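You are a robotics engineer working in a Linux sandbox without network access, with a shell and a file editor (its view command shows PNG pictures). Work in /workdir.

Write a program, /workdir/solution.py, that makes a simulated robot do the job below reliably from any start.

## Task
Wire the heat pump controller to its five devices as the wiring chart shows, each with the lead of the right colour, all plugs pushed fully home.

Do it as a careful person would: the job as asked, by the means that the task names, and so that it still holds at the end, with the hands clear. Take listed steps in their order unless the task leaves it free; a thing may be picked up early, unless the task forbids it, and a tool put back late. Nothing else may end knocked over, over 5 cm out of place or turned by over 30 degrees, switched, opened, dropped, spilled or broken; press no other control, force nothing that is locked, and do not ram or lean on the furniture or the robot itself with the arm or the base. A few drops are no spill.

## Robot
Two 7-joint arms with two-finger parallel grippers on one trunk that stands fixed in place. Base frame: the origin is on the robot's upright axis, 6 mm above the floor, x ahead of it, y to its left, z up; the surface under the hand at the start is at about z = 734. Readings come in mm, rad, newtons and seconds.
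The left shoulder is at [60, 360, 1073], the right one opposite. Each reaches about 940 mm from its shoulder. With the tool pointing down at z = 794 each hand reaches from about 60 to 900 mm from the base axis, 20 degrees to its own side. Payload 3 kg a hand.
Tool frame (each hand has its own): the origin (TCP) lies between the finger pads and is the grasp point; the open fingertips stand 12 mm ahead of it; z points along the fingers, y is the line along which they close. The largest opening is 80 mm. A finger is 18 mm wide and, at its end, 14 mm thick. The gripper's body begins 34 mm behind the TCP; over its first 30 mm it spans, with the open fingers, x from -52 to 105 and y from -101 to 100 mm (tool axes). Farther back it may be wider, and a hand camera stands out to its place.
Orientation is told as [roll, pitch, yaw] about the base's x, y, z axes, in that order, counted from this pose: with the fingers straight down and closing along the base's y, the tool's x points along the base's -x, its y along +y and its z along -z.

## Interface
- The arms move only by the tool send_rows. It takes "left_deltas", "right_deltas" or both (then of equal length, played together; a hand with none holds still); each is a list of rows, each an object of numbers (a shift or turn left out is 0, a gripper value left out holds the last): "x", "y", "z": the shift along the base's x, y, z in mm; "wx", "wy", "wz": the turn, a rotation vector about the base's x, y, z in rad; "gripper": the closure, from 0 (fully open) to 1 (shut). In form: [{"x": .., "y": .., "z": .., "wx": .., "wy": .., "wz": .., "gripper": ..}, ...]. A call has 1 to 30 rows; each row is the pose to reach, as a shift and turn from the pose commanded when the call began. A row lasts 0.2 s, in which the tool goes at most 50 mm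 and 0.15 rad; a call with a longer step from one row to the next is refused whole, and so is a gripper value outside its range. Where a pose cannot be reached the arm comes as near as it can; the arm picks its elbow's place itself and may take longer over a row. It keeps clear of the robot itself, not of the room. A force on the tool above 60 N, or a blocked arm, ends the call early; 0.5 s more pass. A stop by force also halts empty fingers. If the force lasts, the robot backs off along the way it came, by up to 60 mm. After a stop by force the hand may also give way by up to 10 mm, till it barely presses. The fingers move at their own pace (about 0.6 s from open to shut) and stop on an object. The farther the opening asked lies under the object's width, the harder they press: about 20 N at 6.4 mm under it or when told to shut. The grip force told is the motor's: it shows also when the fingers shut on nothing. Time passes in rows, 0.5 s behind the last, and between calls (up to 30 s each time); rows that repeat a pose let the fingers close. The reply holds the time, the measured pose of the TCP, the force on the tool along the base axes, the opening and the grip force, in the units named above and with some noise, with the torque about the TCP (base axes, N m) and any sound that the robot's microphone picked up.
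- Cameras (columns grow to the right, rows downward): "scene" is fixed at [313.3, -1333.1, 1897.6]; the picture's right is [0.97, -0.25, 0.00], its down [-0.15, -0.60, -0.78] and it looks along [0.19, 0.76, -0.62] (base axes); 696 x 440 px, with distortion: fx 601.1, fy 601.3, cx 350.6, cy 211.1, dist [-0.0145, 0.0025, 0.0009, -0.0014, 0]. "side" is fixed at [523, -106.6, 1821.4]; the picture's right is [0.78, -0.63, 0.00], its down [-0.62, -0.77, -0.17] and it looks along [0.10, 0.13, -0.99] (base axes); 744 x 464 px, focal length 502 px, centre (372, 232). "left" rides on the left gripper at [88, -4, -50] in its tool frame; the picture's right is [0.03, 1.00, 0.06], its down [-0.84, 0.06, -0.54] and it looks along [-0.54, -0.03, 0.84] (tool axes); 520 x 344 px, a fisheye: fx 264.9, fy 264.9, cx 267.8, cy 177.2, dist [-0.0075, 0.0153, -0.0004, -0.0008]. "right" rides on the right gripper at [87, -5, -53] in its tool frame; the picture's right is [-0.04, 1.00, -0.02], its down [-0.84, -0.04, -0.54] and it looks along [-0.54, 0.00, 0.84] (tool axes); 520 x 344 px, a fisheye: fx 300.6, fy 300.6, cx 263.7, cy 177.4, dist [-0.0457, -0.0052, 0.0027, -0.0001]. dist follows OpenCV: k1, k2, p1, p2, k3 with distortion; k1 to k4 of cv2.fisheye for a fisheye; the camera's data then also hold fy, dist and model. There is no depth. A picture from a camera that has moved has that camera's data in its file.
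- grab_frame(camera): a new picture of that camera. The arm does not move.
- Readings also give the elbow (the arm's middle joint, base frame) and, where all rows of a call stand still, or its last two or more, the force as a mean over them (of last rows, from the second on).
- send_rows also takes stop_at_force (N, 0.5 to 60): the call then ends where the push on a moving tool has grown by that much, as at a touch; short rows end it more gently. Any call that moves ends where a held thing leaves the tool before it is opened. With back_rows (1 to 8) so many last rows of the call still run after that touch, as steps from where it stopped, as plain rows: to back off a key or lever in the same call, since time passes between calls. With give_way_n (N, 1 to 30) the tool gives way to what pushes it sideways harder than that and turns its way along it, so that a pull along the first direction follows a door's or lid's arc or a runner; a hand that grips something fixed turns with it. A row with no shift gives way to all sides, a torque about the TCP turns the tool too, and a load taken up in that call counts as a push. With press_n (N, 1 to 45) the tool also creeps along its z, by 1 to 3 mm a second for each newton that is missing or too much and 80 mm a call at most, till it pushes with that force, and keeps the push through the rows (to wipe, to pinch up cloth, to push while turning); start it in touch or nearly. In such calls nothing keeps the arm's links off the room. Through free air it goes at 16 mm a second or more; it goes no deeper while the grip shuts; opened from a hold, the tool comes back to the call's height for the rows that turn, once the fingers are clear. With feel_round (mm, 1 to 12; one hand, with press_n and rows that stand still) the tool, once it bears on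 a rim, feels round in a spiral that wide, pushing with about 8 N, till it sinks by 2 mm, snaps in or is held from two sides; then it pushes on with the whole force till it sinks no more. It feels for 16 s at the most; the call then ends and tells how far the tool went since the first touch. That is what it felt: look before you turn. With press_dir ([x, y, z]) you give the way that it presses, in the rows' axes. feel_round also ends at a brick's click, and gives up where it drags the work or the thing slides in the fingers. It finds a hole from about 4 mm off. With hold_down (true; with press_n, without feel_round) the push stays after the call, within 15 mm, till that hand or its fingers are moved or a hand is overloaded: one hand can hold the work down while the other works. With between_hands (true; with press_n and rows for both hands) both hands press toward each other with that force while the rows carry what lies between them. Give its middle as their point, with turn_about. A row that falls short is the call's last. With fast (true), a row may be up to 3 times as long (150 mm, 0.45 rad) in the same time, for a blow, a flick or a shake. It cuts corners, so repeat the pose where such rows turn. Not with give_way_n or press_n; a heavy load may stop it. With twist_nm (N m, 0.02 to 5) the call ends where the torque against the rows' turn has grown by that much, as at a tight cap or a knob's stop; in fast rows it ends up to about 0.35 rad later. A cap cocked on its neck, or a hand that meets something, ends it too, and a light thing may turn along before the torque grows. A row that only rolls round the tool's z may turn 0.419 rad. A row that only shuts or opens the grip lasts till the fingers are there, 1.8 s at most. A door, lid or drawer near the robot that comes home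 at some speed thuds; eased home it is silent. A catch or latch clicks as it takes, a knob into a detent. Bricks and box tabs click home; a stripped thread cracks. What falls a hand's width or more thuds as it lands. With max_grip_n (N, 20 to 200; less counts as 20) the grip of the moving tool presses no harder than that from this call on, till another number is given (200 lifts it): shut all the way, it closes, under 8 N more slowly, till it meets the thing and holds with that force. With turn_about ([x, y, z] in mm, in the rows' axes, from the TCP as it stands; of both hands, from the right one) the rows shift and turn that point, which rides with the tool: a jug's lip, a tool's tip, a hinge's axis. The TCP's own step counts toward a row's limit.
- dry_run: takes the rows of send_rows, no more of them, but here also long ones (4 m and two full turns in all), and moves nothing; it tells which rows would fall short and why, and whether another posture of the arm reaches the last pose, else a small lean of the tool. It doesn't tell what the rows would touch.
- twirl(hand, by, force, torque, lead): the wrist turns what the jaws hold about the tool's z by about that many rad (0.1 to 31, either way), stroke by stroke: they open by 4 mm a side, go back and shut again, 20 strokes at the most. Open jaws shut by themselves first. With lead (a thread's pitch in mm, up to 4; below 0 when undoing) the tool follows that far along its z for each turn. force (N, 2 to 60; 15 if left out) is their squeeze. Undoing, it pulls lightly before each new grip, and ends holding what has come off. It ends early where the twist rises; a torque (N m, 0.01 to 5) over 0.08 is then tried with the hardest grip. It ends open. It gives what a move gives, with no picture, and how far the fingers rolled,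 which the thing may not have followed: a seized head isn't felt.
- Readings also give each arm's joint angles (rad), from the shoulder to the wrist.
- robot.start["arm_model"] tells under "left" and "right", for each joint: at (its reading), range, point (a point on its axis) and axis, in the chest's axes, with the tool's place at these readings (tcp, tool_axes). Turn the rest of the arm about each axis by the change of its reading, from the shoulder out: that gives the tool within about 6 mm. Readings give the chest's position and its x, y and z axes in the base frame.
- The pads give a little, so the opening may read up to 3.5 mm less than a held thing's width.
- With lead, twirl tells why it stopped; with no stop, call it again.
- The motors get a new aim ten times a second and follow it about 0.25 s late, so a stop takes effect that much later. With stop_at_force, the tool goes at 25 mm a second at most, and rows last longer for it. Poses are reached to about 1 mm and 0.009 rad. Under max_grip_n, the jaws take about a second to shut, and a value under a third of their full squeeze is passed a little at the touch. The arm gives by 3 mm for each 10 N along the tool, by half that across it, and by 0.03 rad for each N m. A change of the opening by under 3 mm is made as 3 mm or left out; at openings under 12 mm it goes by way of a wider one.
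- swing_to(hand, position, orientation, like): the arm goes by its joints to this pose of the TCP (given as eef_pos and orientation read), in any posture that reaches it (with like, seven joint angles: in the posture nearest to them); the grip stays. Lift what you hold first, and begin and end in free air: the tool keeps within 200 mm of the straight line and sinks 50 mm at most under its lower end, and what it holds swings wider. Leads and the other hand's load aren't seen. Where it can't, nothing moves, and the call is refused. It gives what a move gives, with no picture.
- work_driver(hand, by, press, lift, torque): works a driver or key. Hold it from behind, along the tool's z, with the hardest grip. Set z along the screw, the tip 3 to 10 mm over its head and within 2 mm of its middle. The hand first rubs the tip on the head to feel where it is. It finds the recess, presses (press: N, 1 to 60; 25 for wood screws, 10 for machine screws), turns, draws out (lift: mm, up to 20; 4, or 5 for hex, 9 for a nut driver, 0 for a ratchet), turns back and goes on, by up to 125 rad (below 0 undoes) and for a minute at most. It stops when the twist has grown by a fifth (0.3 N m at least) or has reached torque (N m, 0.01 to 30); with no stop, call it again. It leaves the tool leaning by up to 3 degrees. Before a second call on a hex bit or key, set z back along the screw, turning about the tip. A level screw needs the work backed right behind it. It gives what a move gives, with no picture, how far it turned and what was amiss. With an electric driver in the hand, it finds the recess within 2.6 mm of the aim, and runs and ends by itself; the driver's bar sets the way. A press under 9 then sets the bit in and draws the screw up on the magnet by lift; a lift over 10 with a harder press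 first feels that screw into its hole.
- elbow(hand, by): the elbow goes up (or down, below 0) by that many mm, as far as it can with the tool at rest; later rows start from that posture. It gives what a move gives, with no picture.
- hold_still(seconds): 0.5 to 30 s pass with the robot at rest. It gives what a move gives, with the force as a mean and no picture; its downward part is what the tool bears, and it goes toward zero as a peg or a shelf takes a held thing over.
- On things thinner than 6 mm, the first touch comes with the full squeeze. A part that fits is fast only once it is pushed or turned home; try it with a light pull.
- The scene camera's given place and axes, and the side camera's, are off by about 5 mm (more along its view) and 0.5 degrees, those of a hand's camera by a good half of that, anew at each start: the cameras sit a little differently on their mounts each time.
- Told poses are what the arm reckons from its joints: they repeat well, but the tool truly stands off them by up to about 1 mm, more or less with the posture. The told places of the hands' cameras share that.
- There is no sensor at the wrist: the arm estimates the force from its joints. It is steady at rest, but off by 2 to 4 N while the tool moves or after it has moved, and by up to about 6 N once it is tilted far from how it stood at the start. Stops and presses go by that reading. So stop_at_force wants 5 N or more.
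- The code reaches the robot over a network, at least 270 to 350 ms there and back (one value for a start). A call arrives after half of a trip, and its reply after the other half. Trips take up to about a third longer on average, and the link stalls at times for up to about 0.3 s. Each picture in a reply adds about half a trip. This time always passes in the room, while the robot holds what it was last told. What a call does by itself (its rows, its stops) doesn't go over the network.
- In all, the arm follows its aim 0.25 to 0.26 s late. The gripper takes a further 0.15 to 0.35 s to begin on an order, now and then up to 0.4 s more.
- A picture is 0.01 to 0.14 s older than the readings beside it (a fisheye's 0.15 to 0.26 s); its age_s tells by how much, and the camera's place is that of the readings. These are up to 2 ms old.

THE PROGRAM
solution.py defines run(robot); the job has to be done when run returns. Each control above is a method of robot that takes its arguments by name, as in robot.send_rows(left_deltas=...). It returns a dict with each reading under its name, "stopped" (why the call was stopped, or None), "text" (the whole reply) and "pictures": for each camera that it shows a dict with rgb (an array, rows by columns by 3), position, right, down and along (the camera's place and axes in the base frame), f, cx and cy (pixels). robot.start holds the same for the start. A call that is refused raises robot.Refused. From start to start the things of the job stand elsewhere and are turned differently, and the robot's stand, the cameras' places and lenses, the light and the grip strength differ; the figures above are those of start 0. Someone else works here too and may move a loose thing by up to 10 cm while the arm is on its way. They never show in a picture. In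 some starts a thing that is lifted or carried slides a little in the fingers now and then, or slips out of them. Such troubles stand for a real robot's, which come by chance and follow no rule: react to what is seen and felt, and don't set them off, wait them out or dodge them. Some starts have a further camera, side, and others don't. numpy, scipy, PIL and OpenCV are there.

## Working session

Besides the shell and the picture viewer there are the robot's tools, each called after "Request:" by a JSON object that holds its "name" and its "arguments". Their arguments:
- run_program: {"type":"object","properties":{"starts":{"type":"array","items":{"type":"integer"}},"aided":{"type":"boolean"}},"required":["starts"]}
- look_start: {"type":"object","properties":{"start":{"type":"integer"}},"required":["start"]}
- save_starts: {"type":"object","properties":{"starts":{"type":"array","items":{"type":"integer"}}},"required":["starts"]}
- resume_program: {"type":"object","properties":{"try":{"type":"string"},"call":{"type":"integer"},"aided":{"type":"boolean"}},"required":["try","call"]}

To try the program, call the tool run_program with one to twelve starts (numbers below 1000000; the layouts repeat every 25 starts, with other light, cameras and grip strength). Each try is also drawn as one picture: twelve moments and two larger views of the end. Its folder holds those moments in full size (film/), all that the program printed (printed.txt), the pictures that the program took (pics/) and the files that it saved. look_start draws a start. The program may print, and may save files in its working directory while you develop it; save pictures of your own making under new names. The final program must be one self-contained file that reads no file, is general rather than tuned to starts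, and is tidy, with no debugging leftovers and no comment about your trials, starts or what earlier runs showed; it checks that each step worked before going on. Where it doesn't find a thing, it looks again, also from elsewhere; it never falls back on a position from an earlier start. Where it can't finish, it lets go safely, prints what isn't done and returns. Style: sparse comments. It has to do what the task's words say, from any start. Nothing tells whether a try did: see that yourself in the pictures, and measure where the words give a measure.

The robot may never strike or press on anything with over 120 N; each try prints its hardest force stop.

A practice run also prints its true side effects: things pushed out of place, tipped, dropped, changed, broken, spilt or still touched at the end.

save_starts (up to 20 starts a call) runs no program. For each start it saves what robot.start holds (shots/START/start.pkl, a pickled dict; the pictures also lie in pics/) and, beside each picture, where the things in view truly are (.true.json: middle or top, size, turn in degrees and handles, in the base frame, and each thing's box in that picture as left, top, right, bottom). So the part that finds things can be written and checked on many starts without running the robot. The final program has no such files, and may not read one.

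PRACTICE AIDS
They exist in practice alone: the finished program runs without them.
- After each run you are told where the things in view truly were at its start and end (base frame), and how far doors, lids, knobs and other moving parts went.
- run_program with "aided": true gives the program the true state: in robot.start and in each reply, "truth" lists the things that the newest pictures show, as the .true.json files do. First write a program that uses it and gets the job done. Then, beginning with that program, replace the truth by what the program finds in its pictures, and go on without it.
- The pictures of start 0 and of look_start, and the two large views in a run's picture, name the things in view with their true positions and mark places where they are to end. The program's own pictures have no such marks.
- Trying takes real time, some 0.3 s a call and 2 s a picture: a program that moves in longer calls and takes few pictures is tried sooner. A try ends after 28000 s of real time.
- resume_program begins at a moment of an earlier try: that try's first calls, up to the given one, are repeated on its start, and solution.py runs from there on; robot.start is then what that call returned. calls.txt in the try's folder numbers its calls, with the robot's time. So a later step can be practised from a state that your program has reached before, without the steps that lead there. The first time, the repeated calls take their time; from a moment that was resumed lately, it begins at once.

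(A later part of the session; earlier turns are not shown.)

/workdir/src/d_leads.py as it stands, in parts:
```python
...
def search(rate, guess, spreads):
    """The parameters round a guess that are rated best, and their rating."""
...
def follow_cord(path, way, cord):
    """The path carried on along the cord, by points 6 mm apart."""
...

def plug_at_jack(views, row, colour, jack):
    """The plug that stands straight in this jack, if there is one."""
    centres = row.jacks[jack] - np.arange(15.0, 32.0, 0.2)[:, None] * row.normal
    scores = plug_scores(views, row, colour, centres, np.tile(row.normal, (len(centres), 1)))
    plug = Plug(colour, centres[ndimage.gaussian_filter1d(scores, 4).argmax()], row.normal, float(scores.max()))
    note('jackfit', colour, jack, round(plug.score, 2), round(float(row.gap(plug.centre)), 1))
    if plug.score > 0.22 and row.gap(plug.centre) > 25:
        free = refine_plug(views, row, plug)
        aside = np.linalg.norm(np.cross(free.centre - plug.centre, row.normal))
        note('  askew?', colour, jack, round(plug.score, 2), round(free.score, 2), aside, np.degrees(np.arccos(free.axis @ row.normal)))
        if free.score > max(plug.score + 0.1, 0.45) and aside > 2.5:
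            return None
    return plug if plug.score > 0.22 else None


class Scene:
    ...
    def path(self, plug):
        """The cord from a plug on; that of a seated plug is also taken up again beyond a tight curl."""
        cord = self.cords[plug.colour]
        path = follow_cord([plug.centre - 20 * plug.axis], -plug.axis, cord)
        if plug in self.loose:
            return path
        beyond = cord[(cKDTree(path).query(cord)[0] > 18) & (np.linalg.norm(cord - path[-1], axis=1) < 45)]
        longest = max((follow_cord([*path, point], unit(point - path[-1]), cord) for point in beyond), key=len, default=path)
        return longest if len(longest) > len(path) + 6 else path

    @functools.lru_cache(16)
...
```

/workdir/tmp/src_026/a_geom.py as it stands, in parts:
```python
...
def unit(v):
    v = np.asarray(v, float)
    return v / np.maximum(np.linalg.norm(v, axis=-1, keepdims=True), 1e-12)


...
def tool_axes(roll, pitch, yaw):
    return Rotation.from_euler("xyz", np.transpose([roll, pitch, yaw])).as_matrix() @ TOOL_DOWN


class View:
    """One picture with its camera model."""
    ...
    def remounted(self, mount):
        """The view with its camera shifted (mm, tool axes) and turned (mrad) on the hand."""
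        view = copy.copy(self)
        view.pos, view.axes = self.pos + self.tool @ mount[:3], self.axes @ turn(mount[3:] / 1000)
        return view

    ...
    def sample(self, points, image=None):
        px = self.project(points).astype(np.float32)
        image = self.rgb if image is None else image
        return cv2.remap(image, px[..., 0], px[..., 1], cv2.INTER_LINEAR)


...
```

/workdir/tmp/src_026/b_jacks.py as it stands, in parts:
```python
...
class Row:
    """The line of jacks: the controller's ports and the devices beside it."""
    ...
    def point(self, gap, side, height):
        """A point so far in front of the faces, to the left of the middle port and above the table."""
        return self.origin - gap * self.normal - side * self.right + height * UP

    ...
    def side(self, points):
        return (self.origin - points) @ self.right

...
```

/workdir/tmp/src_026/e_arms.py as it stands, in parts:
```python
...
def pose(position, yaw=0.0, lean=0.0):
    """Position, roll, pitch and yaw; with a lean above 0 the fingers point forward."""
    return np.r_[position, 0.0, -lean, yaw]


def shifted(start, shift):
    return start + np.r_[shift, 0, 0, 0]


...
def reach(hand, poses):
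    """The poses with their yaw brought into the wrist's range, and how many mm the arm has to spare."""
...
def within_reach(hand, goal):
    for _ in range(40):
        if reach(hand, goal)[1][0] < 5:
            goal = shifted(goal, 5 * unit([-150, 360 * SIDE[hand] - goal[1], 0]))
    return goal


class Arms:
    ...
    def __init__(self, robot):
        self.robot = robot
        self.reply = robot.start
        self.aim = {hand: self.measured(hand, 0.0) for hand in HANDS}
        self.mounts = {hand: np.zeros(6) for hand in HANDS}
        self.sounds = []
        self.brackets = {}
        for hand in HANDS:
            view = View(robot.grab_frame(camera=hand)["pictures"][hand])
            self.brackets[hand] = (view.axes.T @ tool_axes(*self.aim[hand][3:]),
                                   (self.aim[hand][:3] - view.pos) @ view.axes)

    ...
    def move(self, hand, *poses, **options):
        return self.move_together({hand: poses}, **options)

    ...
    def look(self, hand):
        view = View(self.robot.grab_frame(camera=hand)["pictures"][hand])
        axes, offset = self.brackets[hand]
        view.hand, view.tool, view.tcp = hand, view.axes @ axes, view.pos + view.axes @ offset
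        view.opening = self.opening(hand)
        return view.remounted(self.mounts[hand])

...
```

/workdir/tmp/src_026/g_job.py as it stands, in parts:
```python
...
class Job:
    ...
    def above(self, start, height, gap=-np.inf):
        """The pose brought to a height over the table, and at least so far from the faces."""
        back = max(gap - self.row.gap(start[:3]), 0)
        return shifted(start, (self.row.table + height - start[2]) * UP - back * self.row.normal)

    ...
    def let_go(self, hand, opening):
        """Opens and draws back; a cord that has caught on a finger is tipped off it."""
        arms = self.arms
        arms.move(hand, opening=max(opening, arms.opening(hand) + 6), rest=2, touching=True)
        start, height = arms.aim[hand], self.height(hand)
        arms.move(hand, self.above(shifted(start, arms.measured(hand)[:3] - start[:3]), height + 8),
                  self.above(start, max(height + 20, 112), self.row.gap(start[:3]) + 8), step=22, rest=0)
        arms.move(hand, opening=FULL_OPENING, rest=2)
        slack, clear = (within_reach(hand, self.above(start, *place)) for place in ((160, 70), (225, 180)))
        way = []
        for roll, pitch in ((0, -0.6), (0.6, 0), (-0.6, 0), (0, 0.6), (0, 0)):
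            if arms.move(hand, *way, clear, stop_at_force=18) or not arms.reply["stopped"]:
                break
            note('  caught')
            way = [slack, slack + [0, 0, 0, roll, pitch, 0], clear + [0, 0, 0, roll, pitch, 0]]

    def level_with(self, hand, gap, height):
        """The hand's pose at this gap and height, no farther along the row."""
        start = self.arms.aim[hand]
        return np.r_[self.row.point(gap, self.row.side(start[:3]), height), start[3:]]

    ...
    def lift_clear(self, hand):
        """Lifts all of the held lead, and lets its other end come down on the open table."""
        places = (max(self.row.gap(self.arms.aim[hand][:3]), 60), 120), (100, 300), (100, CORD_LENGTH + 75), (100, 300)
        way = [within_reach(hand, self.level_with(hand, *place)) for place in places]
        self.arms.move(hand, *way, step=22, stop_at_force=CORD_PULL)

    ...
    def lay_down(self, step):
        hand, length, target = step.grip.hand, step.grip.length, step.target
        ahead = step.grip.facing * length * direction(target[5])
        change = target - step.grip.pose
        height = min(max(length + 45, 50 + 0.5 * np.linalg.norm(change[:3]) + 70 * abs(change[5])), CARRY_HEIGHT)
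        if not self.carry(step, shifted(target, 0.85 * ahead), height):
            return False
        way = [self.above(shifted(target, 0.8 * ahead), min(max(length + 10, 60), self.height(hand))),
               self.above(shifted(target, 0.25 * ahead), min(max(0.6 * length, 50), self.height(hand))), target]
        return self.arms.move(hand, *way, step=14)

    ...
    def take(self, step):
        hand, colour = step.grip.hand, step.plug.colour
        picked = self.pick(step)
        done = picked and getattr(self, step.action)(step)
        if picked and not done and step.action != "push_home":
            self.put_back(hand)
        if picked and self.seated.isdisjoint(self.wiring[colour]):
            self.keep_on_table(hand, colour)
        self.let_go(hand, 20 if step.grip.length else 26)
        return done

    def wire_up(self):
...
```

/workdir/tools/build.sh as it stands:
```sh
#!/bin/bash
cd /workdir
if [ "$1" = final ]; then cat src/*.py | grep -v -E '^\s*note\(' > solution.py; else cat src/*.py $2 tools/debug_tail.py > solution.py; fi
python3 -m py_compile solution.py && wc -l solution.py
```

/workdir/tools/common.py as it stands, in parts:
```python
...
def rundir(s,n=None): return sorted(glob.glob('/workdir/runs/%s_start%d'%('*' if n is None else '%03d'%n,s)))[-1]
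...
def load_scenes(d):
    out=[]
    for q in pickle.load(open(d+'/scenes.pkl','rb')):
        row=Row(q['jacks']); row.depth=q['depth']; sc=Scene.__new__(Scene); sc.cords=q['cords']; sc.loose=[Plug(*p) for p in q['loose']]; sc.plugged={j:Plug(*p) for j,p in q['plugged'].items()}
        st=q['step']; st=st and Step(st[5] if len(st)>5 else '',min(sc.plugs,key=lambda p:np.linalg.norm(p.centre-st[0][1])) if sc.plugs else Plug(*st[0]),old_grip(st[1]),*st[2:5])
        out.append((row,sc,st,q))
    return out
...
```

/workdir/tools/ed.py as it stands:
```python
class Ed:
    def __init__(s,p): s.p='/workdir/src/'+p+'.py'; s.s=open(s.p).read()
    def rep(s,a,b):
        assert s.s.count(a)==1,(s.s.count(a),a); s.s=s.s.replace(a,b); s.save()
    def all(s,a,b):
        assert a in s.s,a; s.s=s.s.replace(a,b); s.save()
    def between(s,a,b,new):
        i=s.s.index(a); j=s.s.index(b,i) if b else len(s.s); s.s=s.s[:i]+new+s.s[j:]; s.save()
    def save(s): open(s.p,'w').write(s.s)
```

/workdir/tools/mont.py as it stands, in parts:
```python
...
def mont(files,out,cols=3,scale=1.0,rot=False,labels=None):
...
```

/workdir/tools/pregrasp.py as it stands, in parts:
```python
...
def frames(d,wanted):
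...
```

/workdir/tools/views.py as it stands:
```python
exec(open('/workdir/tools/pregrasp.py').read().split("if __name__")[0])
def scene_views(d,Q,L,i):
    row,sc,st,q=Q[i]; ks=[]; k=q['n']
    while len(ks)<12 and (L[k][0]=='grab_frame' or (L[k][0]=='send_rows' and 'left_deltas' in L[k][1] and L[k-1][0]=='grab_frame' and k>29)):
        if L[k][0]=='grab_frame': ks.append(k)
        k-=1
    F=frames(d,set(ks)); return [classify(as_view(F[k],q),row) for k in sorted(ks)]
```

```bash
cd /workdir && cat > tmp/p7.py <<'E'
exec(open('/workdir/tools/common.py').read())
D=pickle.load(open('/workdir/tmp/draped.pkl','rb')); R=[]
G=collections.defaultdict(list)
for a,b,c,e,vd,j in D: G[a,vd['hand']].append(vd)
def pads(view):
    spots=[[(x,sign*y,z) for x,y in [(x,40) for x in range(-1,9)]+[(9,y) for y in range(40,51)] for z in range(-4,4)] for sign in (1,-1)]
    return np.log(np.float32(view.sample(np.array(spots)@view.tool.T+view.tcp))+10)
def V(vd): v=View.__new__(View); v.__dict__=vd; return v
for a,b,c,e,vd,j in D:
    ref=pads(V(G[a,vd['hand']][-1])); d=pads(V(vd))-ref; d-=np.median(d,axis=(0,1)); m=(abs(d).max(-1)>0.4).mean(1)
    R.append((m.max(),a,b,c,e,m,vd['rgb']))
R.sort(key=lambda r:-r[0])
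for r in R[:16]+[R[100],R[400]]: print(r[1:-1])
mont([r[-1][170:] for r in R[:15]],'/workdir/tmp/a.png',3,1,labels=['%.2f %s/%d %s %s'%r[:5] for r in R[:15]])
E
python3 tmp/p7.py
```

```text
('020_start112', 4, 'white', 'lay_down', array([0.54, 0.05]))
('026_start144', 15, 'green', 'lay_down', array([0.35, 0.05]))
('025_start135', 39, 'white', 'lay_down', array([0.  , 0.24]))
('026_start146', 13, 'yellow', 'haul_in', array([0.05, 0.23]))
('018_start101', 10, 'white', 'lay_down', array([0.  , 0.18]))
('025_start125', 13, 'white', 'haul_in', array([0.05, 0.17]))
('018_start107', 4, 'red', 'plug_in', array([0.14, 0.05]))
('018_start107', 16, 'blue', 'lay_down', array([0.14, 0.06]))
('020_start115', 3, 'red', 'plug_in', array([0.12, 0.05]))
('025_start131', 2, 'red', 'plug_in', array([0.1, 0.1]))
('026_start137', 16, 'green', 'lay_down', array([0.1 , 0.05]))
('018_start100', 10, 'blue', 'plug_in', array([0.05, 0.1 ]))
('018_start121', 4, 'blue', 'plug_in', array([0. , 0.1]))
('020_start113', 6, 'red', 'plug_in', array([0.06, 0.1 ]))
('020_start116', 0, 'yellow', 'plug_in', array([0.1 , 0.02]))
('025_start134', 14, 'blue', 'lay_down', array([0.02, 0.1 ]))
('018_start123', 5, 'red', 'lay_down', array([0.01, 0.05]))
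('026_start142', 7, 'blue', 'lay_down', array([0.02, 0.  ]))
```

View /workdir/tmp/a.png

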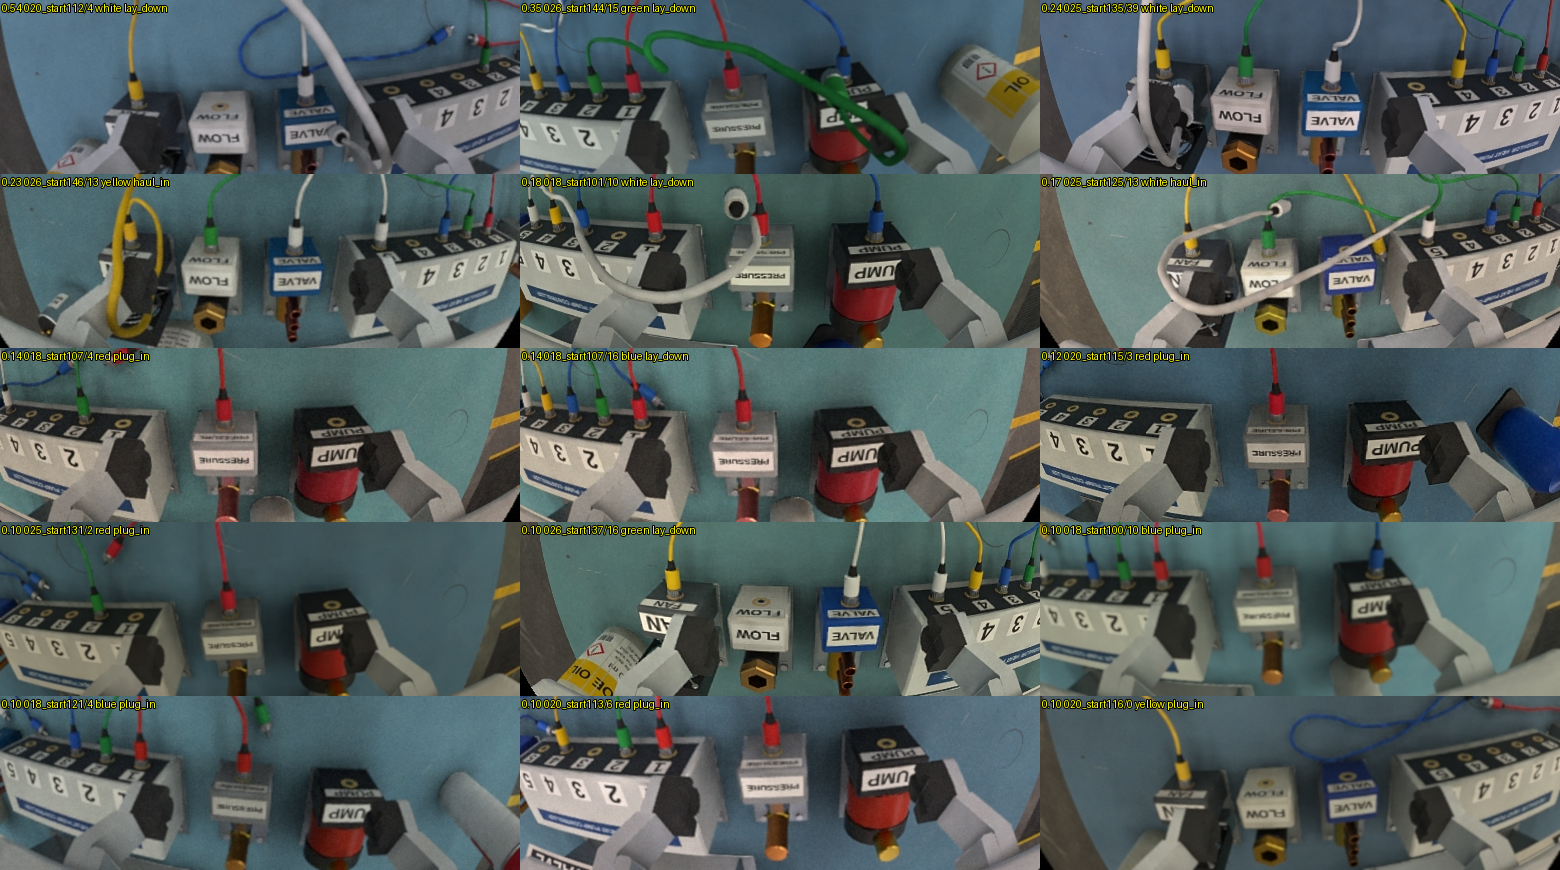

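```bash
cd /workdir && cat > tmp/e1.py <<'E'
exec(open('/workdir/tools/ed.py').read())
e=Ed('d_leads')
e.rep('''        longest = max((follow_cord([*path, point], unit(point - path[-1]), cord) for point in beyond), key=len, default=path)
        return longest if len(longest) > len(path) + 6 else path
''','''        leaps = (follow_cord([*path, point], unit(point - path[-1]), cord) for point in beyond)
        return max((longer for longer in leaps if len(longer) > len(path) + 6), key=len, default=path)
''')
e.rep('''def plug_at_jack(''','''def draped_finger(view, clean):
    """The finger that has a cord across its black pad, as the sign of its y in tool axes; 0 if neither has."""
    outline = [(x, 40) for x in range(-1, 9)] + [(9, y) for y in range(40, 50)]
    spots = np.array([[(x, sign * y, z) for x, y in outline for z in range(-6, 6)] for sign in (1, -1)])
    spots = spots @ view.tool.T + view.tcp
    before = view.sample(spots, cv2.dilate(clean.max(-1), np.ones((5, 5)))) + 10.0
    black, now = before < 1.3 * np.median(before), view.sample(spots, cv2.blur(view.rgb, (3, 3))) + 10.0
    shares = (black & (now > 1.45 * np.median(now[black], 0)).any(-1)).mean(1)
    note('  pads', shares)
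    return (1, -1)[shares.argmax()] * bool(shares.max() > 0.05)


def plug_at_jack(''')
E
python3 tmp/e1.py; cat > tmp/p7.py <<'E'
exec(open('/workdir/tools/views.py').read())
D=pickle.load(open('/workdir/tmp/draped.pkl','rb')); R=[]; C={}
def note(*a):
    global m; m=a[1]
def V(vd): v=View.__new__(View); v.__dict__=vd; return v
for a,b,c,e,vd,j in D:
    if a not in C: C[a]={h:p['rgb'] for h,p,_ in frames('/workdir/runs/'+a,{1,2}).values()}
    s=draped_finger(V(vd),C[a][vd['hand']])
    R.append((m.max(),a,b,c,e,m,s,vd['rgb']))
R.sort(key=lambda r:-r[0])
for r in R[:12]+[R[100],R[400]]: print(r[1:-1])
E
python3 tmp/p7.py; for a in "20 112 4" "26 144 15" "26 146 13" "18 101 10" "25 125 13"; do set -- $a; awk "/STEP $3 /,/STEP $(($3+1)) /" runs/0$1_start$2/out.txt | grep -v -E "jackfit|options" | cut -c1-140; done
```

```text
('020_start112', 4, 'white', 'lay_down', array([0.48, 0.  ]), 1)
('026_start144', 15, 'green', 'lay_down', array([0.3, 0. ]), 1)
('025_start125', 13, 'white', 'haul_in', array([0.  , 0.23]), -1)
('018_start101', 10, 'white', 'lay_down', array([0.  , 0.19]), -1)
('025_start135', 39, 'white', 'lay_down', array([0.  , 0.19]), -1)
('026_start146', 13, 'yellow', 'haul_in', array([0.  , 0.06]), -1)
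('025_start135', 24, 'green', 'lay_down', array([0.01, 0.  ]), 0)
('018_start100', 0, 'yellow', 'plug_in', array([0., 0.]), 0)
('018_start100', 1, 'white', 'plug_in', array([0., 0.]), 0)
('018_start100', 2, 'red', 'plug_in', array([0., 0.]), 0)
('018_start100', 3, 'green', 'plug_in', array([0., 0.]), 0)
('018_start100', 4, 'red', 'plug_in', array([0., 0.]), 0)
('018_start106', 1, 'green', 'plug_in', array([0., 0.]), 0)
('025_start125', 0, 'yellow', 'plug_in', array([0., 0.]), 0)
[151 32s] STEP 4 t=350 in 3 loose 7 white at gap 109 side -97 h 11 hd 31 rise 0.00 right lay_down L110 cost 0.0/3.0 open 13 lean 0.00
[155 32s]   down [-0.38 -0.21  0.9   0.   -0.   -0.  ] [-1.5  1.3  2.3] 13.3
[156 32s]   gripped 1.5
[162 33s]   done
[189 44s] STEP 5 t=427 in 3 loose 6 red at gap 90 side 79 h 7 hd -102 rise 0.00 left lay_down L0 cost 2.3/3.7 open 33 lean -0.55
[443 79s] STEP 15 t=1082 in 9 loose 1 green at gap 128 side 171 h 10 hd 27 rise -0.14 left lay_down L98 cost 0.4/4.1 open 13 lean 0.00
[447 79s]   down [ 0.17 -0.29  0.31  0.    0.    0.  ] [-0.3  2.8  0.8] 13.4
[448 79s]   gripped 2.4
      [451] ['left hand out of reach, approached as far as the arm can: row 7 (row 7: the arm is stretched; short by 14.0 mm']
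      [452] ['left hand out of reach, approached as far as the arm can: row 1 (row 1: the arm is stretched; short by 18.0 mm']
      [453] ['left hand out of reach, approached as far as the arm can: row 23 (row 23: the arm is stretched; short by 5.0 m']
[457 79s]   FAILED
      [464] ['heard: thud']
[475 83s] STEP 16 t=1159 in 9 loose 1 green at gap 89 side 409 h 7 hd 107 rise 0.00 left lay_down L0 cost 0.4/4.1 open 33 lean 0.00
[490 78s] STEP 13 t=1153 in 9 loose 0 yellow at gap 19 side -365 h 42 hd 0 rise 0.00 right haul_in L164 cost -0.2/10.9 open 25 lean 0.00
[494 78s]   down [ 0.17  0.05  0.1   0.   -0.    0.  ] [-0.8 -0.9  1.5] 25.5
[495 78s]   gripped 2.7
      [501] ['stopped in row 1 (right hand): the force on the tool changed by as much as was asked; the commanded pose now l']
[501 78s]   caught
      [502] ['stopped in row 1 (right hand): the force on the tool changed by as much as was asked; the commanded pose now l']
[502 78s]   caught
[503 78s]   done
[521 81s] STEP 14 t=1228 in 9 loose 0
[358 55s] STEP 10 t=842 in 7 loose 1 white at gap 104 side 12 h 17 hd 83 rise -0.58 left lay_down L86 cost 0.1/2.3 open 25 lean 0.00
[362 55s]   down [-0.36 -0.65 -0.01 -0.   -0.   -0.  ] [ 0.2 -1.7  1.2] 25.2
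[363 55s]   gripped 1.7
[369 56s]   done
      [376] ['heard: thud']
[387 59s] STEP 11 t=903 in 7 loose 1 white at gap 130 side 243 h 16 hd 170 rise -0.52 left lay_down L62 cost 0.0/3.4 open 25 lean 0.00
[413 67s] STEP 13 t=1024 in 8 loose 2 white at gap 19 side -96 h 44 hd 0 rise 0.00 right haul_in L308 cost -0.1/6.9 open 25 lean 0.00
[417 68s]   down [ 0.12 -0.36  1.14 -0.    0.   -0.  ] [-1.3 -2.6  3.5] 24.7
[418 68s]   gripped 2.0
      [419] ['stopped in row 15 (right hand): the force on the tool changed by as much as was asked; the commanded pose now ']
[425 68s]   FAILED
      [429] ['heard: thud']
[434 69s] STEP 14 t=1076 in 8 loose 2
```

```bash
cd /workdir && cat > tmp/e1.py <<'E'
exec(open('/workdir/tools/ed.py').read())
e=Ed('d_leads')
e.rep('shares.max() > 0.05','shares.max() > 0.03')
e=Ed('e_arms')
e.rep('''        self.brackets = {}
''','''        self.brackets, self.first_pictures = {}, {}
''')
e.rep('''            self.brackets[hand] = (view''','''            self.first_pictures[hand] = view.rgb
            self.brackets[hand] = (view''')
e=Ed('g_job')
e.rep('''"""Opens and draws back; a cord that has caught on a finger is tipped off it."""''','''"""Opens and draws back, tilting the hand where a cord holds it."""''')
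e.rep('''    def level_with(self''','''    def shed_cord(self, hand):
        """Tips off, low over the middle of the table, a cord that has come to lie on top of a finger pad."""
        arms, row = self.arms, self.row
        for roll in (0.9, 1.2, 1.2):
            finger = draped_finger(arms.look(hand), arms.first_pictures[hand])
            if not finger:
                return
            high = pose(row.point(125, np.clip(row.side(arms.aim[hand][:3]), -330, 330), 200), row.yaw)
            low = self.above(high, 140)
            tipped = low + [0, 0, 0, finger * roll, 0, 0]
            arms.move(hand, high, low, tipped, shifted(tipped, -50 * finger * row.right), stop_at_force=18, rest=0)
            arms.move(hand, high, stop_at_force=18, rest=2)

    def level_with(self''')
e.rep('''        return np.r_[self.row.point(gap, self.row.side(start[:3]), height), start[3:]]''','''        return within_reach(hand, np.r_[self.row.point(gap, self.row.side(start[:3]), height), start[3:]])''')
e.rep('''        way = [within_reach(hand, self.level_with(hand, *place)) for place in places]
        self.arms.move(hand, *way, step=22''','''        self.arms.move(hand, *(self.level_with(hand, *place) for place in places), step=22''')
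e.rep('''        return self.arms.move(hand, *way, step=14)''','''        return self.arms.move(hand, *(within_reach(hand, part) for part in way), step=14)''')
e.rep('''        self.let_go(hand, 20 if step.grip.length else 26)
''','''        self.let_go(hand, 20 if step.grip.length else 26)
        self.shed_cord(hand)
''')
E
python3 tmp/e1.py; cat > tools/shedtest.py <<'E'
# shedtest.py RUN START STEP : experiment that sheds right after that step
exec(open('/workdir/tools/views.py').read())
import base64,re
n,s,i=map(int,sys.argv[1:4]); d=rundir(s,n); Q=load_scenes(d); q=Q[i+1][3]; hand=Q[i][2].grip.hand
k=int(re.search(r'STEP %d .*?\[(\d+) \S+   (done|FAILED)'%i,open(d+'/out.txt').read(),re.S)[1])
ref={h:p['rgb'] for h,p,_ in frames(d,{1,2}).values()}[hand]
open('/workdir/tmp/resume_extra.py','w').write('''

def _work(self):
    import base64
    self.row=Row(np.array(%r)); self.row.depth=%r; self.wiring=%r
    self.arms.mounts={h:np.array(m) for h,m in %r.items()}; self.seated=set(%r)
    self.seat_readings={j:[] for j in self.seated}; hand=%r
    self.arms.aim[hand]=reach(hand,self.arms.aim[hand])[0][0]
    self.arms.first_pictures[hand]=cv2.imdecode(np.frombuffer(base64.b64decode(%r),np.uint8),1)
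    self.shed_cord(hand); note('joints',self.arms.reply[hand+'_joint angles'])
Job.survey=_work
MOST_STEPS=0
'''%(q['jacks'].tolist(),q['depth'],q['wiring'],{h:m.tolist() for h,m in q['mounts'].items()},list(q['seated']),hand,base64.b64encode(cv2.imencode('.jpg',ref)[1].tobytes())))
os.system('/workdir/tools/build.sh debug tmp/resume_extra.py'); print(d,'call',k)
E
python3 tools/shedtest.py 20 112 4
```

```text
1733 solution.py
/workdir/runs/020_start112 call 162
```

Request:
{"name": "resume_program", "arguments": {"try": "020_start112", "call": 162}}

```text
start 112: the program ran to its end; ended at 409 s after 8 calls; force stops 0; side effects: none; picture: runs/027_start112/film.png
truly, at the start (base frame, mm): green lead middle [612.0, 460.0, 738.0]; green plug middle [572.0, 330.0, 742.0], turned -161.0 degrees; green plug middle [665.0, 326.0, 742.0], turned -177.0 degrees; red lead middle [752.0, 261.0, 738.0]; red plug middle [692.0, 136.0, 742.0], turned 163.0 degrees; red plug middle [754.0, 124.0, 742.0], turned 160.0 degrees; yellow lead middle [625.0, 166.0, 738.0]; yellow plug middle [580.0, 37.0, 742.0], turned 170.0 degrees; yellow plug middle [624.0, 30.0, 742.0], turned 170.0 degrees; blue lead middle [725.0, -95.0, 738.0]; blue plug middle [644.0, 15.0, 742.0], turned 30.0 degrees; blue plug middle [736.0, 51.0, 742.0], turned 21.0 degrees; white lead middle [527.0, -166.0, 736.0]; white plug middle [559.0, -27.0, 743.0], turned -24.0 degrees; white plug middle [648.0, -90.0, 742.0], turned -48.0 degrees
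truly, at the end (base frame, mm): green lead middle [613.0, 139.0, 746.0]; green plug middle [767.0, 106.0, 779.0], turned -93.0 degrees; green plug middle [674.0, 282.0, 743.0], turned -35.0 degrees; red lead middle [752.0, 261.0, 738.0]; red plug middle [692.0, 136.0, 742.0], turned 163.0 degrees; red plug middle [754.0, 124.0, 742.0], turned 160.0 degrees; yellow lead middle [601.0, -224.0, 748.0]; yellow plug middle [747.0, -307.0, 779.0], turned -93.0 degrees; yellow plug middle [662.0, -55.0, 743.0], turned -27.0 degrees; blue lead middle [712.0, -99.0, 738.0]; blue plug middle [606.0, -1.0, 743.0], turned 36.0 degrees; blue plug middle [736.0, 51.0, 743.0], turned 21.0 degrees; white lead middle [598.0, -151.0, 750.0]; white plug middle [685.0, -124.0, 745.0], turned -96.0 degrees; white plug middle [755.0, -132.0, 779.0], turned -92.0 degrees
```

```bash
cd /workdir && cat runs/027_start112/out.txt; cat > tools/shedshow.py <<'E'
exec(open('/workdir/tools/views.py').read())
ims=[]
for d in sys.argv[1:]:
    F=frames('/workdir/runs/'+d,set(range(3,14))); ims+=[F[k][1]['rgb'] for k in sorted(F)]
mont(ims,'/workdir/tmp/a.png',4,0.7)
E
python3 tools/shedtest.py 18 101 10
```

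```text
[3 1s]   pads [0.14 0.05]
[6 1s]   pads [0. 0.]
[6 1s] joints [0.278, 0.339, 0.01, 1.983, 0.002, 0.82, 0.34]
Not finished: too many steps went wrong
The red lead has 2 of its plugs not home.
The green lead has 1 of its plugs not home.
The blue lead has 2 of its plugs not home.
The yellow lead has 1 of its plugs not home.
The white lead has 1 of its plugs not home.
1733 solution.py
/workdir/runs/018_start101 call 369
```

Request:
{"name": "resume_program", "arguments": {"try": "018_start101", "call": 369}}

```text
start 101: the program ran to its end; ended at 901 s after 8 calls; force stops 0; side effects: hp green lead a on the floor; hp green lead b on the floor; picture: runs/028_start101/film.png
truly, at the start (base frame, mm): green lead middle [543.0, 404.0, 744.0]; green plug middle [548.0, 268.0, 748.0], turned -168.0 degrees; green plug middle [561.0, 273.0, 748.0], turned -168.0 degrees; red lead middle [630.0, 222.0, 744.0]; red plug middle [630.0, 86.0, 748.0], turned -170.0 degrees; red plug middle [674.0, 93.0, 748.0], turned -170.0 degrees; yellow lead middle [568.0, 70.0, 744.0]; yellow plug middle [540.0, -61.0, 748.0], turned -177.0 degrees; yellow plug middle [601.0, -67.0, 748.0], turned -168.0 degrees; blue lead middle [686.0, -136.0, 744.0]; blue plug middle [649.0, -5.0, 748.0], turned 7.0 degrees; blue plug middle [693.0, 0.0, 748.0], turned 7.0 degrees; white lead middle [590.0, -271.0, 744.0]; white plug middle [588.0, -128.0, 748.0], turned 2.0 degrees; white plug middle [626.0, -150.0, 748.0], turned 11.0 degrees
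truly, at the end (base frame, mm): green lead middle [421.0, 56.0, 6.0]; green plug middle [293.0, 116.0, 9.0], turned -139.0 degrees; green plug middle [371.0, 193.0, 8.0], turned -150.0 degrees; red lead middle [607.0, 231.0, 762.0]; red plug middle [731.0, 189.0, 785.0], turned -87.0 degrees; red plug middle [724.0, 296.0, 785.0], turned -85.0 degrees; yellow lead middle [650.0, -121.0, 762.0]; yellow plug middle [763.0, -272.0, 785.0], turned -87.0 degrees; yellow plug middle [741.0, 43.0, 785.0], turned -86.0 degrees; blue lead middle [636.0, 240.0, 774.0]; blue plug middle [738.0, 92.0, 785.0], turned -86.0 degrees; blue plug middle [716.0, 405.0, 785.0], turned -85.0 degrees; white lead middle [619.0, 60.0, 764.0]; white plug middle [571.0, 146.0, 755.0], turned -144.0 degrees; white plug middle [744.0, -6.0, 785.0], turned -85.0 degrees
```

```bash
cd /workdir && cat runs/028_start101/out.txt; python3 tools/shedtest.py 26 146 13
```

```text
[3 1s]   pads [0.08 0.18]
[6 1s]   pads [0. 0.]
[6 1s] joints [0.291, 0.461, 0.239, 1.791, -0.136, 0.904, 0.654]
Not finished: too many steps went wrong
The green lead has 2 of its plugs not home.
The white lead has 1 of its plugs not home.
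1733 solution.py
/workdir/runs/026_start146 call 503
```

Request:
{"name": "resume_program", "arguments": {"try": "026_start146", "call": 503}}

```text
start 146: the program ran to its end; ended at 1212 s after 5 calls; force stops 0; side effects: none; picture: runs/029_start146/film.png
truly, at the start (base frame, mm): green lead middle [567.0, 411.0, 743.0]; green plug middle [545.0, 270.0, 748.0], turned 176.0 degrees; green plug middle [605.0, 289.0, 748.0], turned 172.0 degrees; red lead middle [733.0, 277.0, 743.0]; red plug middle [676.0, 172.0, 748.0], turned -176.0 degrees; red plug middle [736.0, 126.0, 748.0], turned -178.0 degrees; yellow lead middle [571.0, 156.0, 744.0]; yellow plug middle [622.0, 44.0, 748.0], turned 174.0 degrees; yellow plug middle [576.0, 20.0, 748.0], turned -152.0 degrees; blue lead middle [691.0, -137.0, 743.0]; blue plug middle [709.0, -3.0, 748.0], turned -17.0 degrees; blue plug middle [751.0, -16.0, 748.0], turned -17.0 degrees; white lead middle [707.0, -231.0, 744.0]; white plug middle [701.0, -95.0, 748.0], turned 0.0 degrees; white plug middle [759.0, -111.0, 748.0], turned -42.0 degrees
truly, at the end (base frame, mm): green lead middle [702.0, -19.0, 782.0]; green plug middle [773.0, 145.0, 783.0], turned -89.0 degrees; green plug middle [774.0, -177.0, 783.0], turned -90.0 degrees; red lead middle [652.0, 253.0, 756.0]; red plug middle [773.0, 303.0, 783.0], turned -90.0 degrees; red plug middle [773.0, 192.0, 783.0], turned -90.0 degrees; yellow lead middle [580.0, -320.0, 718.0]; yellow plug middle [500.0, -448.0, 554.0], turned 146.0 degrees; yellow plug middle [773.0, -267.0, 783.0], turned -90.0 degrees; blue lead middle [688.0, 254.0, 769.0]; blue plug middle [773.0, 99.0, 783.0], turned -91.0 degrees;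 blue plug middle [772.0, 413.0, 784.0], turned -87.0 degrees; white lead middle [652.0, -32.0, 760.0]; white plug middle [773.0, 5.0, 782.0], turned 91.0 degrees; white plug middle [774.0, -92.0, 783.0], turned 90.0 degrees; spray can middle [820.0, 595.0, 841.0], turned 109.0 degrees
```

```bash
cd /workdir; cat runs/029_start146/out.txt; python3 tools/shedshow.py 027_start112 028_start101 029_start146
```

```text
[3 1s]   pads [0.   0.03]
[3 1s] joints [0.271, 0.223, 0.059, 2.077, -0.009, 0.841, 0.637]
Not finished: too many steps went wrong
The yellow lead has 1 of its plugs not home.
      [5] ['heard: thud']
```

View /workdir/tmp/a.png

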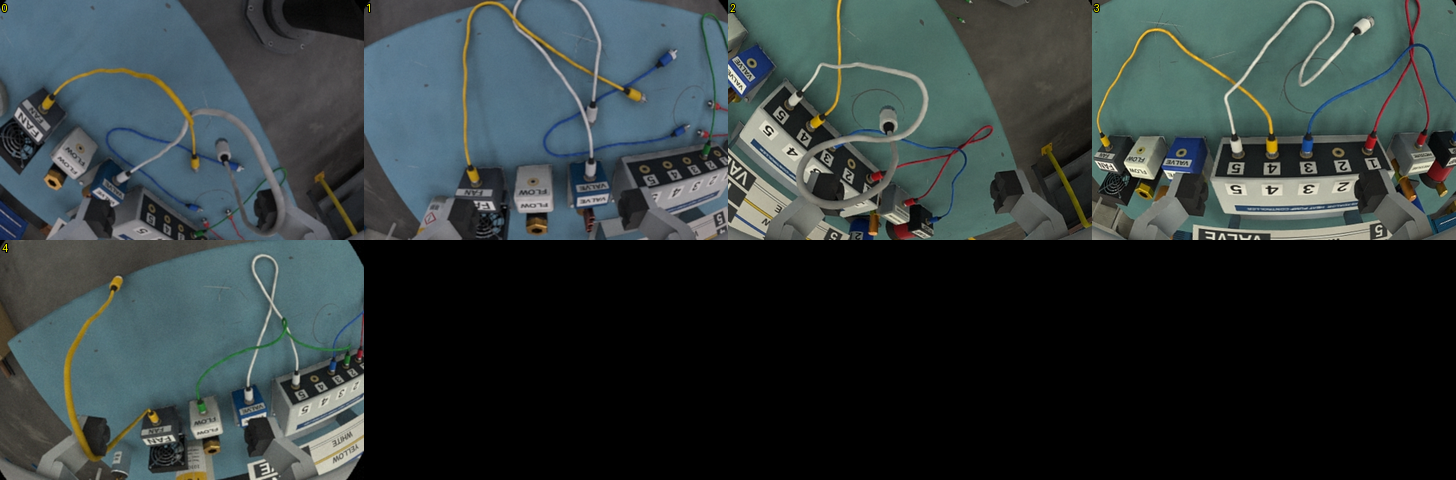

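```bash
cd /workdir && cat > tmp/e1.py <<'E'
exec(open('/workdir/tools/ed.py').read())
e=Ed('d_leads')
e.between('def draped_finger(','def plug_at_jack(','''def draped_finger(view):
    """The finger that a cord lies across, as the sign of its y in tool axes, or 0. Bare, it is grey with a black pad."""
    outline = [(x, 40) for x in range(2, 9)] + [(9, y) for y in range(40, 51)]
    spots = np.array([(x, y, z) for x, y in outline for z in range(-7, 5)])
    on_pad = spots[:, 1] < 45.5 + np.minimum(spots[:, 2] + 2, 0)
    seen = view.sample(spots * [[[1, 1, 1]], [[1, -1, 1]]] @ view.tool.T + view.tcp, cv2.blur(view.rgb, (3, 3)))
    shade = np.log((seen + 10.0) / (np.median(seen[:, on_pad], (0, 1)) + 10))
    shares = ((np.ptp(shade, axis=-1) > 0.5) | on_pad & (shade.min(-1) > 0.8)).mean(1)
    note('  pads', shares)
    return (1, -1)[shares.argmax()] * bool(shares.max() > 0.03)


''')
e=Ed('e_arms')
e.rep('''        self.brackets, self.first_pictures = {}, {}
''','''        self.brackets = {}
''')
e.rep('''            self.first_pictures[hand] = view.rgb
''','')
e=Ed('g_job')
e.rep(', arms.first_pictures[hand])',')')
E
python3 tmp/e1.py; cat > tmp/p9.py <<'E'
exec(open('/workdir/tools/views.py').read())
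R=[]
def note(*a):
    global m; m=a[1]
def scan(d,mounts):
    f=open(d+'/log.pkl','rb'); k=0; B={}
    while True:
        try: name,kw,r=pickle.load(f)
        except Exception: return
        if name=='grab_frame':
            h=kw['camera']; p=r['pictures'][h]
            if last[h+'_grip_width']>78.5:
                p['rgb']=cv2.imdecode(p['rgb'],1); v=View(p)
                if h not in B: B[h]=(v.axes.T@tool_axes(*last[h+'_orientation']),(np.array(last[h+'_eef_pos'])-v.pos)@v.axes)
                v.tool,v.tcp=v.axes@B[h][0],v.pos+v.axes@B[h][1]; v=v.remounted(mounts[h]); draped_finger(v)
                R.append((m.max(),d[-12:],k,m,v.rgb[170:].copy() if m.max()>0.005 else None))
        else: last=r
        k+=1
for d in sorted(glob.glob('/workdir/runs/018*')+glob.glob('/workdir/runs/02[056]*')): scan(d,load_scenes(d)[0][3]['mounts'])
for a,b in (('027_start112','020'),('028_start101','018'),('029_start146','026')): scan('/workdir/runs/'+a,load_scenes('/workdir/runs/'+b+a[3:])[0][3]['mounts'])
print(len(R))
G=collections.defaultdict(list)
for r in R:
    if r[0]>0.005: G[r[1]].append('%d:%.2f'%(r[2],r[0]))
for g in G: print(g,len(G[g]),*G[g][:14])
E
python3 tmp/p9.py
```

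```text
6684
018_start101 2 371:0.12 374:0.15
018_start106 1 22:0.01
018_start123 1 16:0.03
020_start111 1 16:0.04
020_start112 4 165:0.38 170:0.22 174:0.22 177:0.08
025_start125 1 428:0.12
025_start135 6 706:0.17 1019:0.03 1022:0.22 1024:0.08 1028:0.16 1031:0.28
026_start144 2 459:0.34 462:0.32
026_start146 2 506:0.24 509:0.31
028_start101 2 1:0.10 3:0.11
029_start146 2 2:0.14 3:0.14
```

```bash
cd /workdir && cat > tmp/e1.py <<'E'
exec(open('/workdir/tools/ed.py').read())
e=Ed('d_leads')
e.between('def draped_finger(','def plug_at_jack(','''def draped_finger(view, bare_picture):
    """The finger that a cord lies across, as the sign of its y in tool axes, or 0. Bare fingers are grey and black."""
    outline = [(x, 40) for x in range(2, 9)] + [(9, y) for y in range(40, 51)]
    spots = np.array([[(x, sign * y, z) for x, y in outline for z in range(-7, 5)] for sign in (1, -1)])
    spots = spots @ view.tool.T + view.tcp
    before = view.sample(spots, cv2.dilate(bare_picture.max(-1), np.ones((3, 3)))) + 10.0
    black, now = before < 1.3 * np.percentile(before, 40), view.sample(spots, cv2.blur(view.rgb, (3, 3))) + 10.0
    shade = np.log(now / np.median(now[black], 0))
    shares = ((np.ptp(shade, axis=-1) > 0.5) | black & (shade.min(-1) > 0.7)).mean(1)
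    note('  pads', shares)
    return (1, -1)[shares.argmax()] * bool(shares.max() > 0.03)


''')
e=Ed('e_arms')
e.rep('''        self.brackets = {}
''','''        self.brackets, self.first_pictures = {}, {}
''')
e.rep('''            self.brackets[hand] = (view''','''            self.first_pictures[hand] = view.rgb
            self.brackets[hand] = (view''')
e=Ed('g_job')
e.rep('draped_finger(arms.look(hand))','draped_finger(arms.look(hand), arms.first_pictures[hand])')
E
python3 tmp/e1.py; sed -i 's/def scan(d,mounts):/def scan(d,mounts,o=None):\n    ref={h:p["rgb"] for h,p,_ in frames(o or d,{1,2}).values()}/; s/draped_finger(v)/draped_finger(v,ref[h])/; s#\[0\]\[3\]\[.mounts.\])$#&#' tmp/p9.py; python3 - <<'E'
s=open('/workdir/tmp/p9.py').read()
s=s.replace("load_scenes('/workdir/runs/'+b+a[3:])[0][3]['mounts'])","load_scenes('/workdir/runs/'+b+a[3:])[0][3]['mounts'],'/workdir/runs/'+b+a[3:])")
open('/workdir/tmp/p9.py','w').write(s)
E
python3 tmp/p9.py
```

```text
6684
018_start101 2 371:0.16 374:0.19
018_start123 1 16:0.06
020_start111 2 10:0.01 16:0.10
020_start112 4 165:0.38 170:0.28 174:0.25 177:0.21
020_start114 1 16:0.07
020_start115 1 16:0.02
020_start117 1 10:0.01
025_start125 2 16:0.03 428:0.17
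025_start128 1 10:0.01
025_start134 1 10:0.04
025_start135 6 706:0.17 1019:0.23 1022:0.30 1024:0.27 1028:0.30 1031:0.31
026_start137 1 22:0.02
026_start138 1 16:0.02
026_start143 1 16:0.06
026_start144 2 459:0.36 462:0.35
026_start146 2 506:0.24 509:0.30
026_start147 1 16:0.02
027_start112 2 2:0.13 3:0.13
028_start101 2 1:0.16 3:0.16
029_start146 2 2:0.14 3:0.14
```

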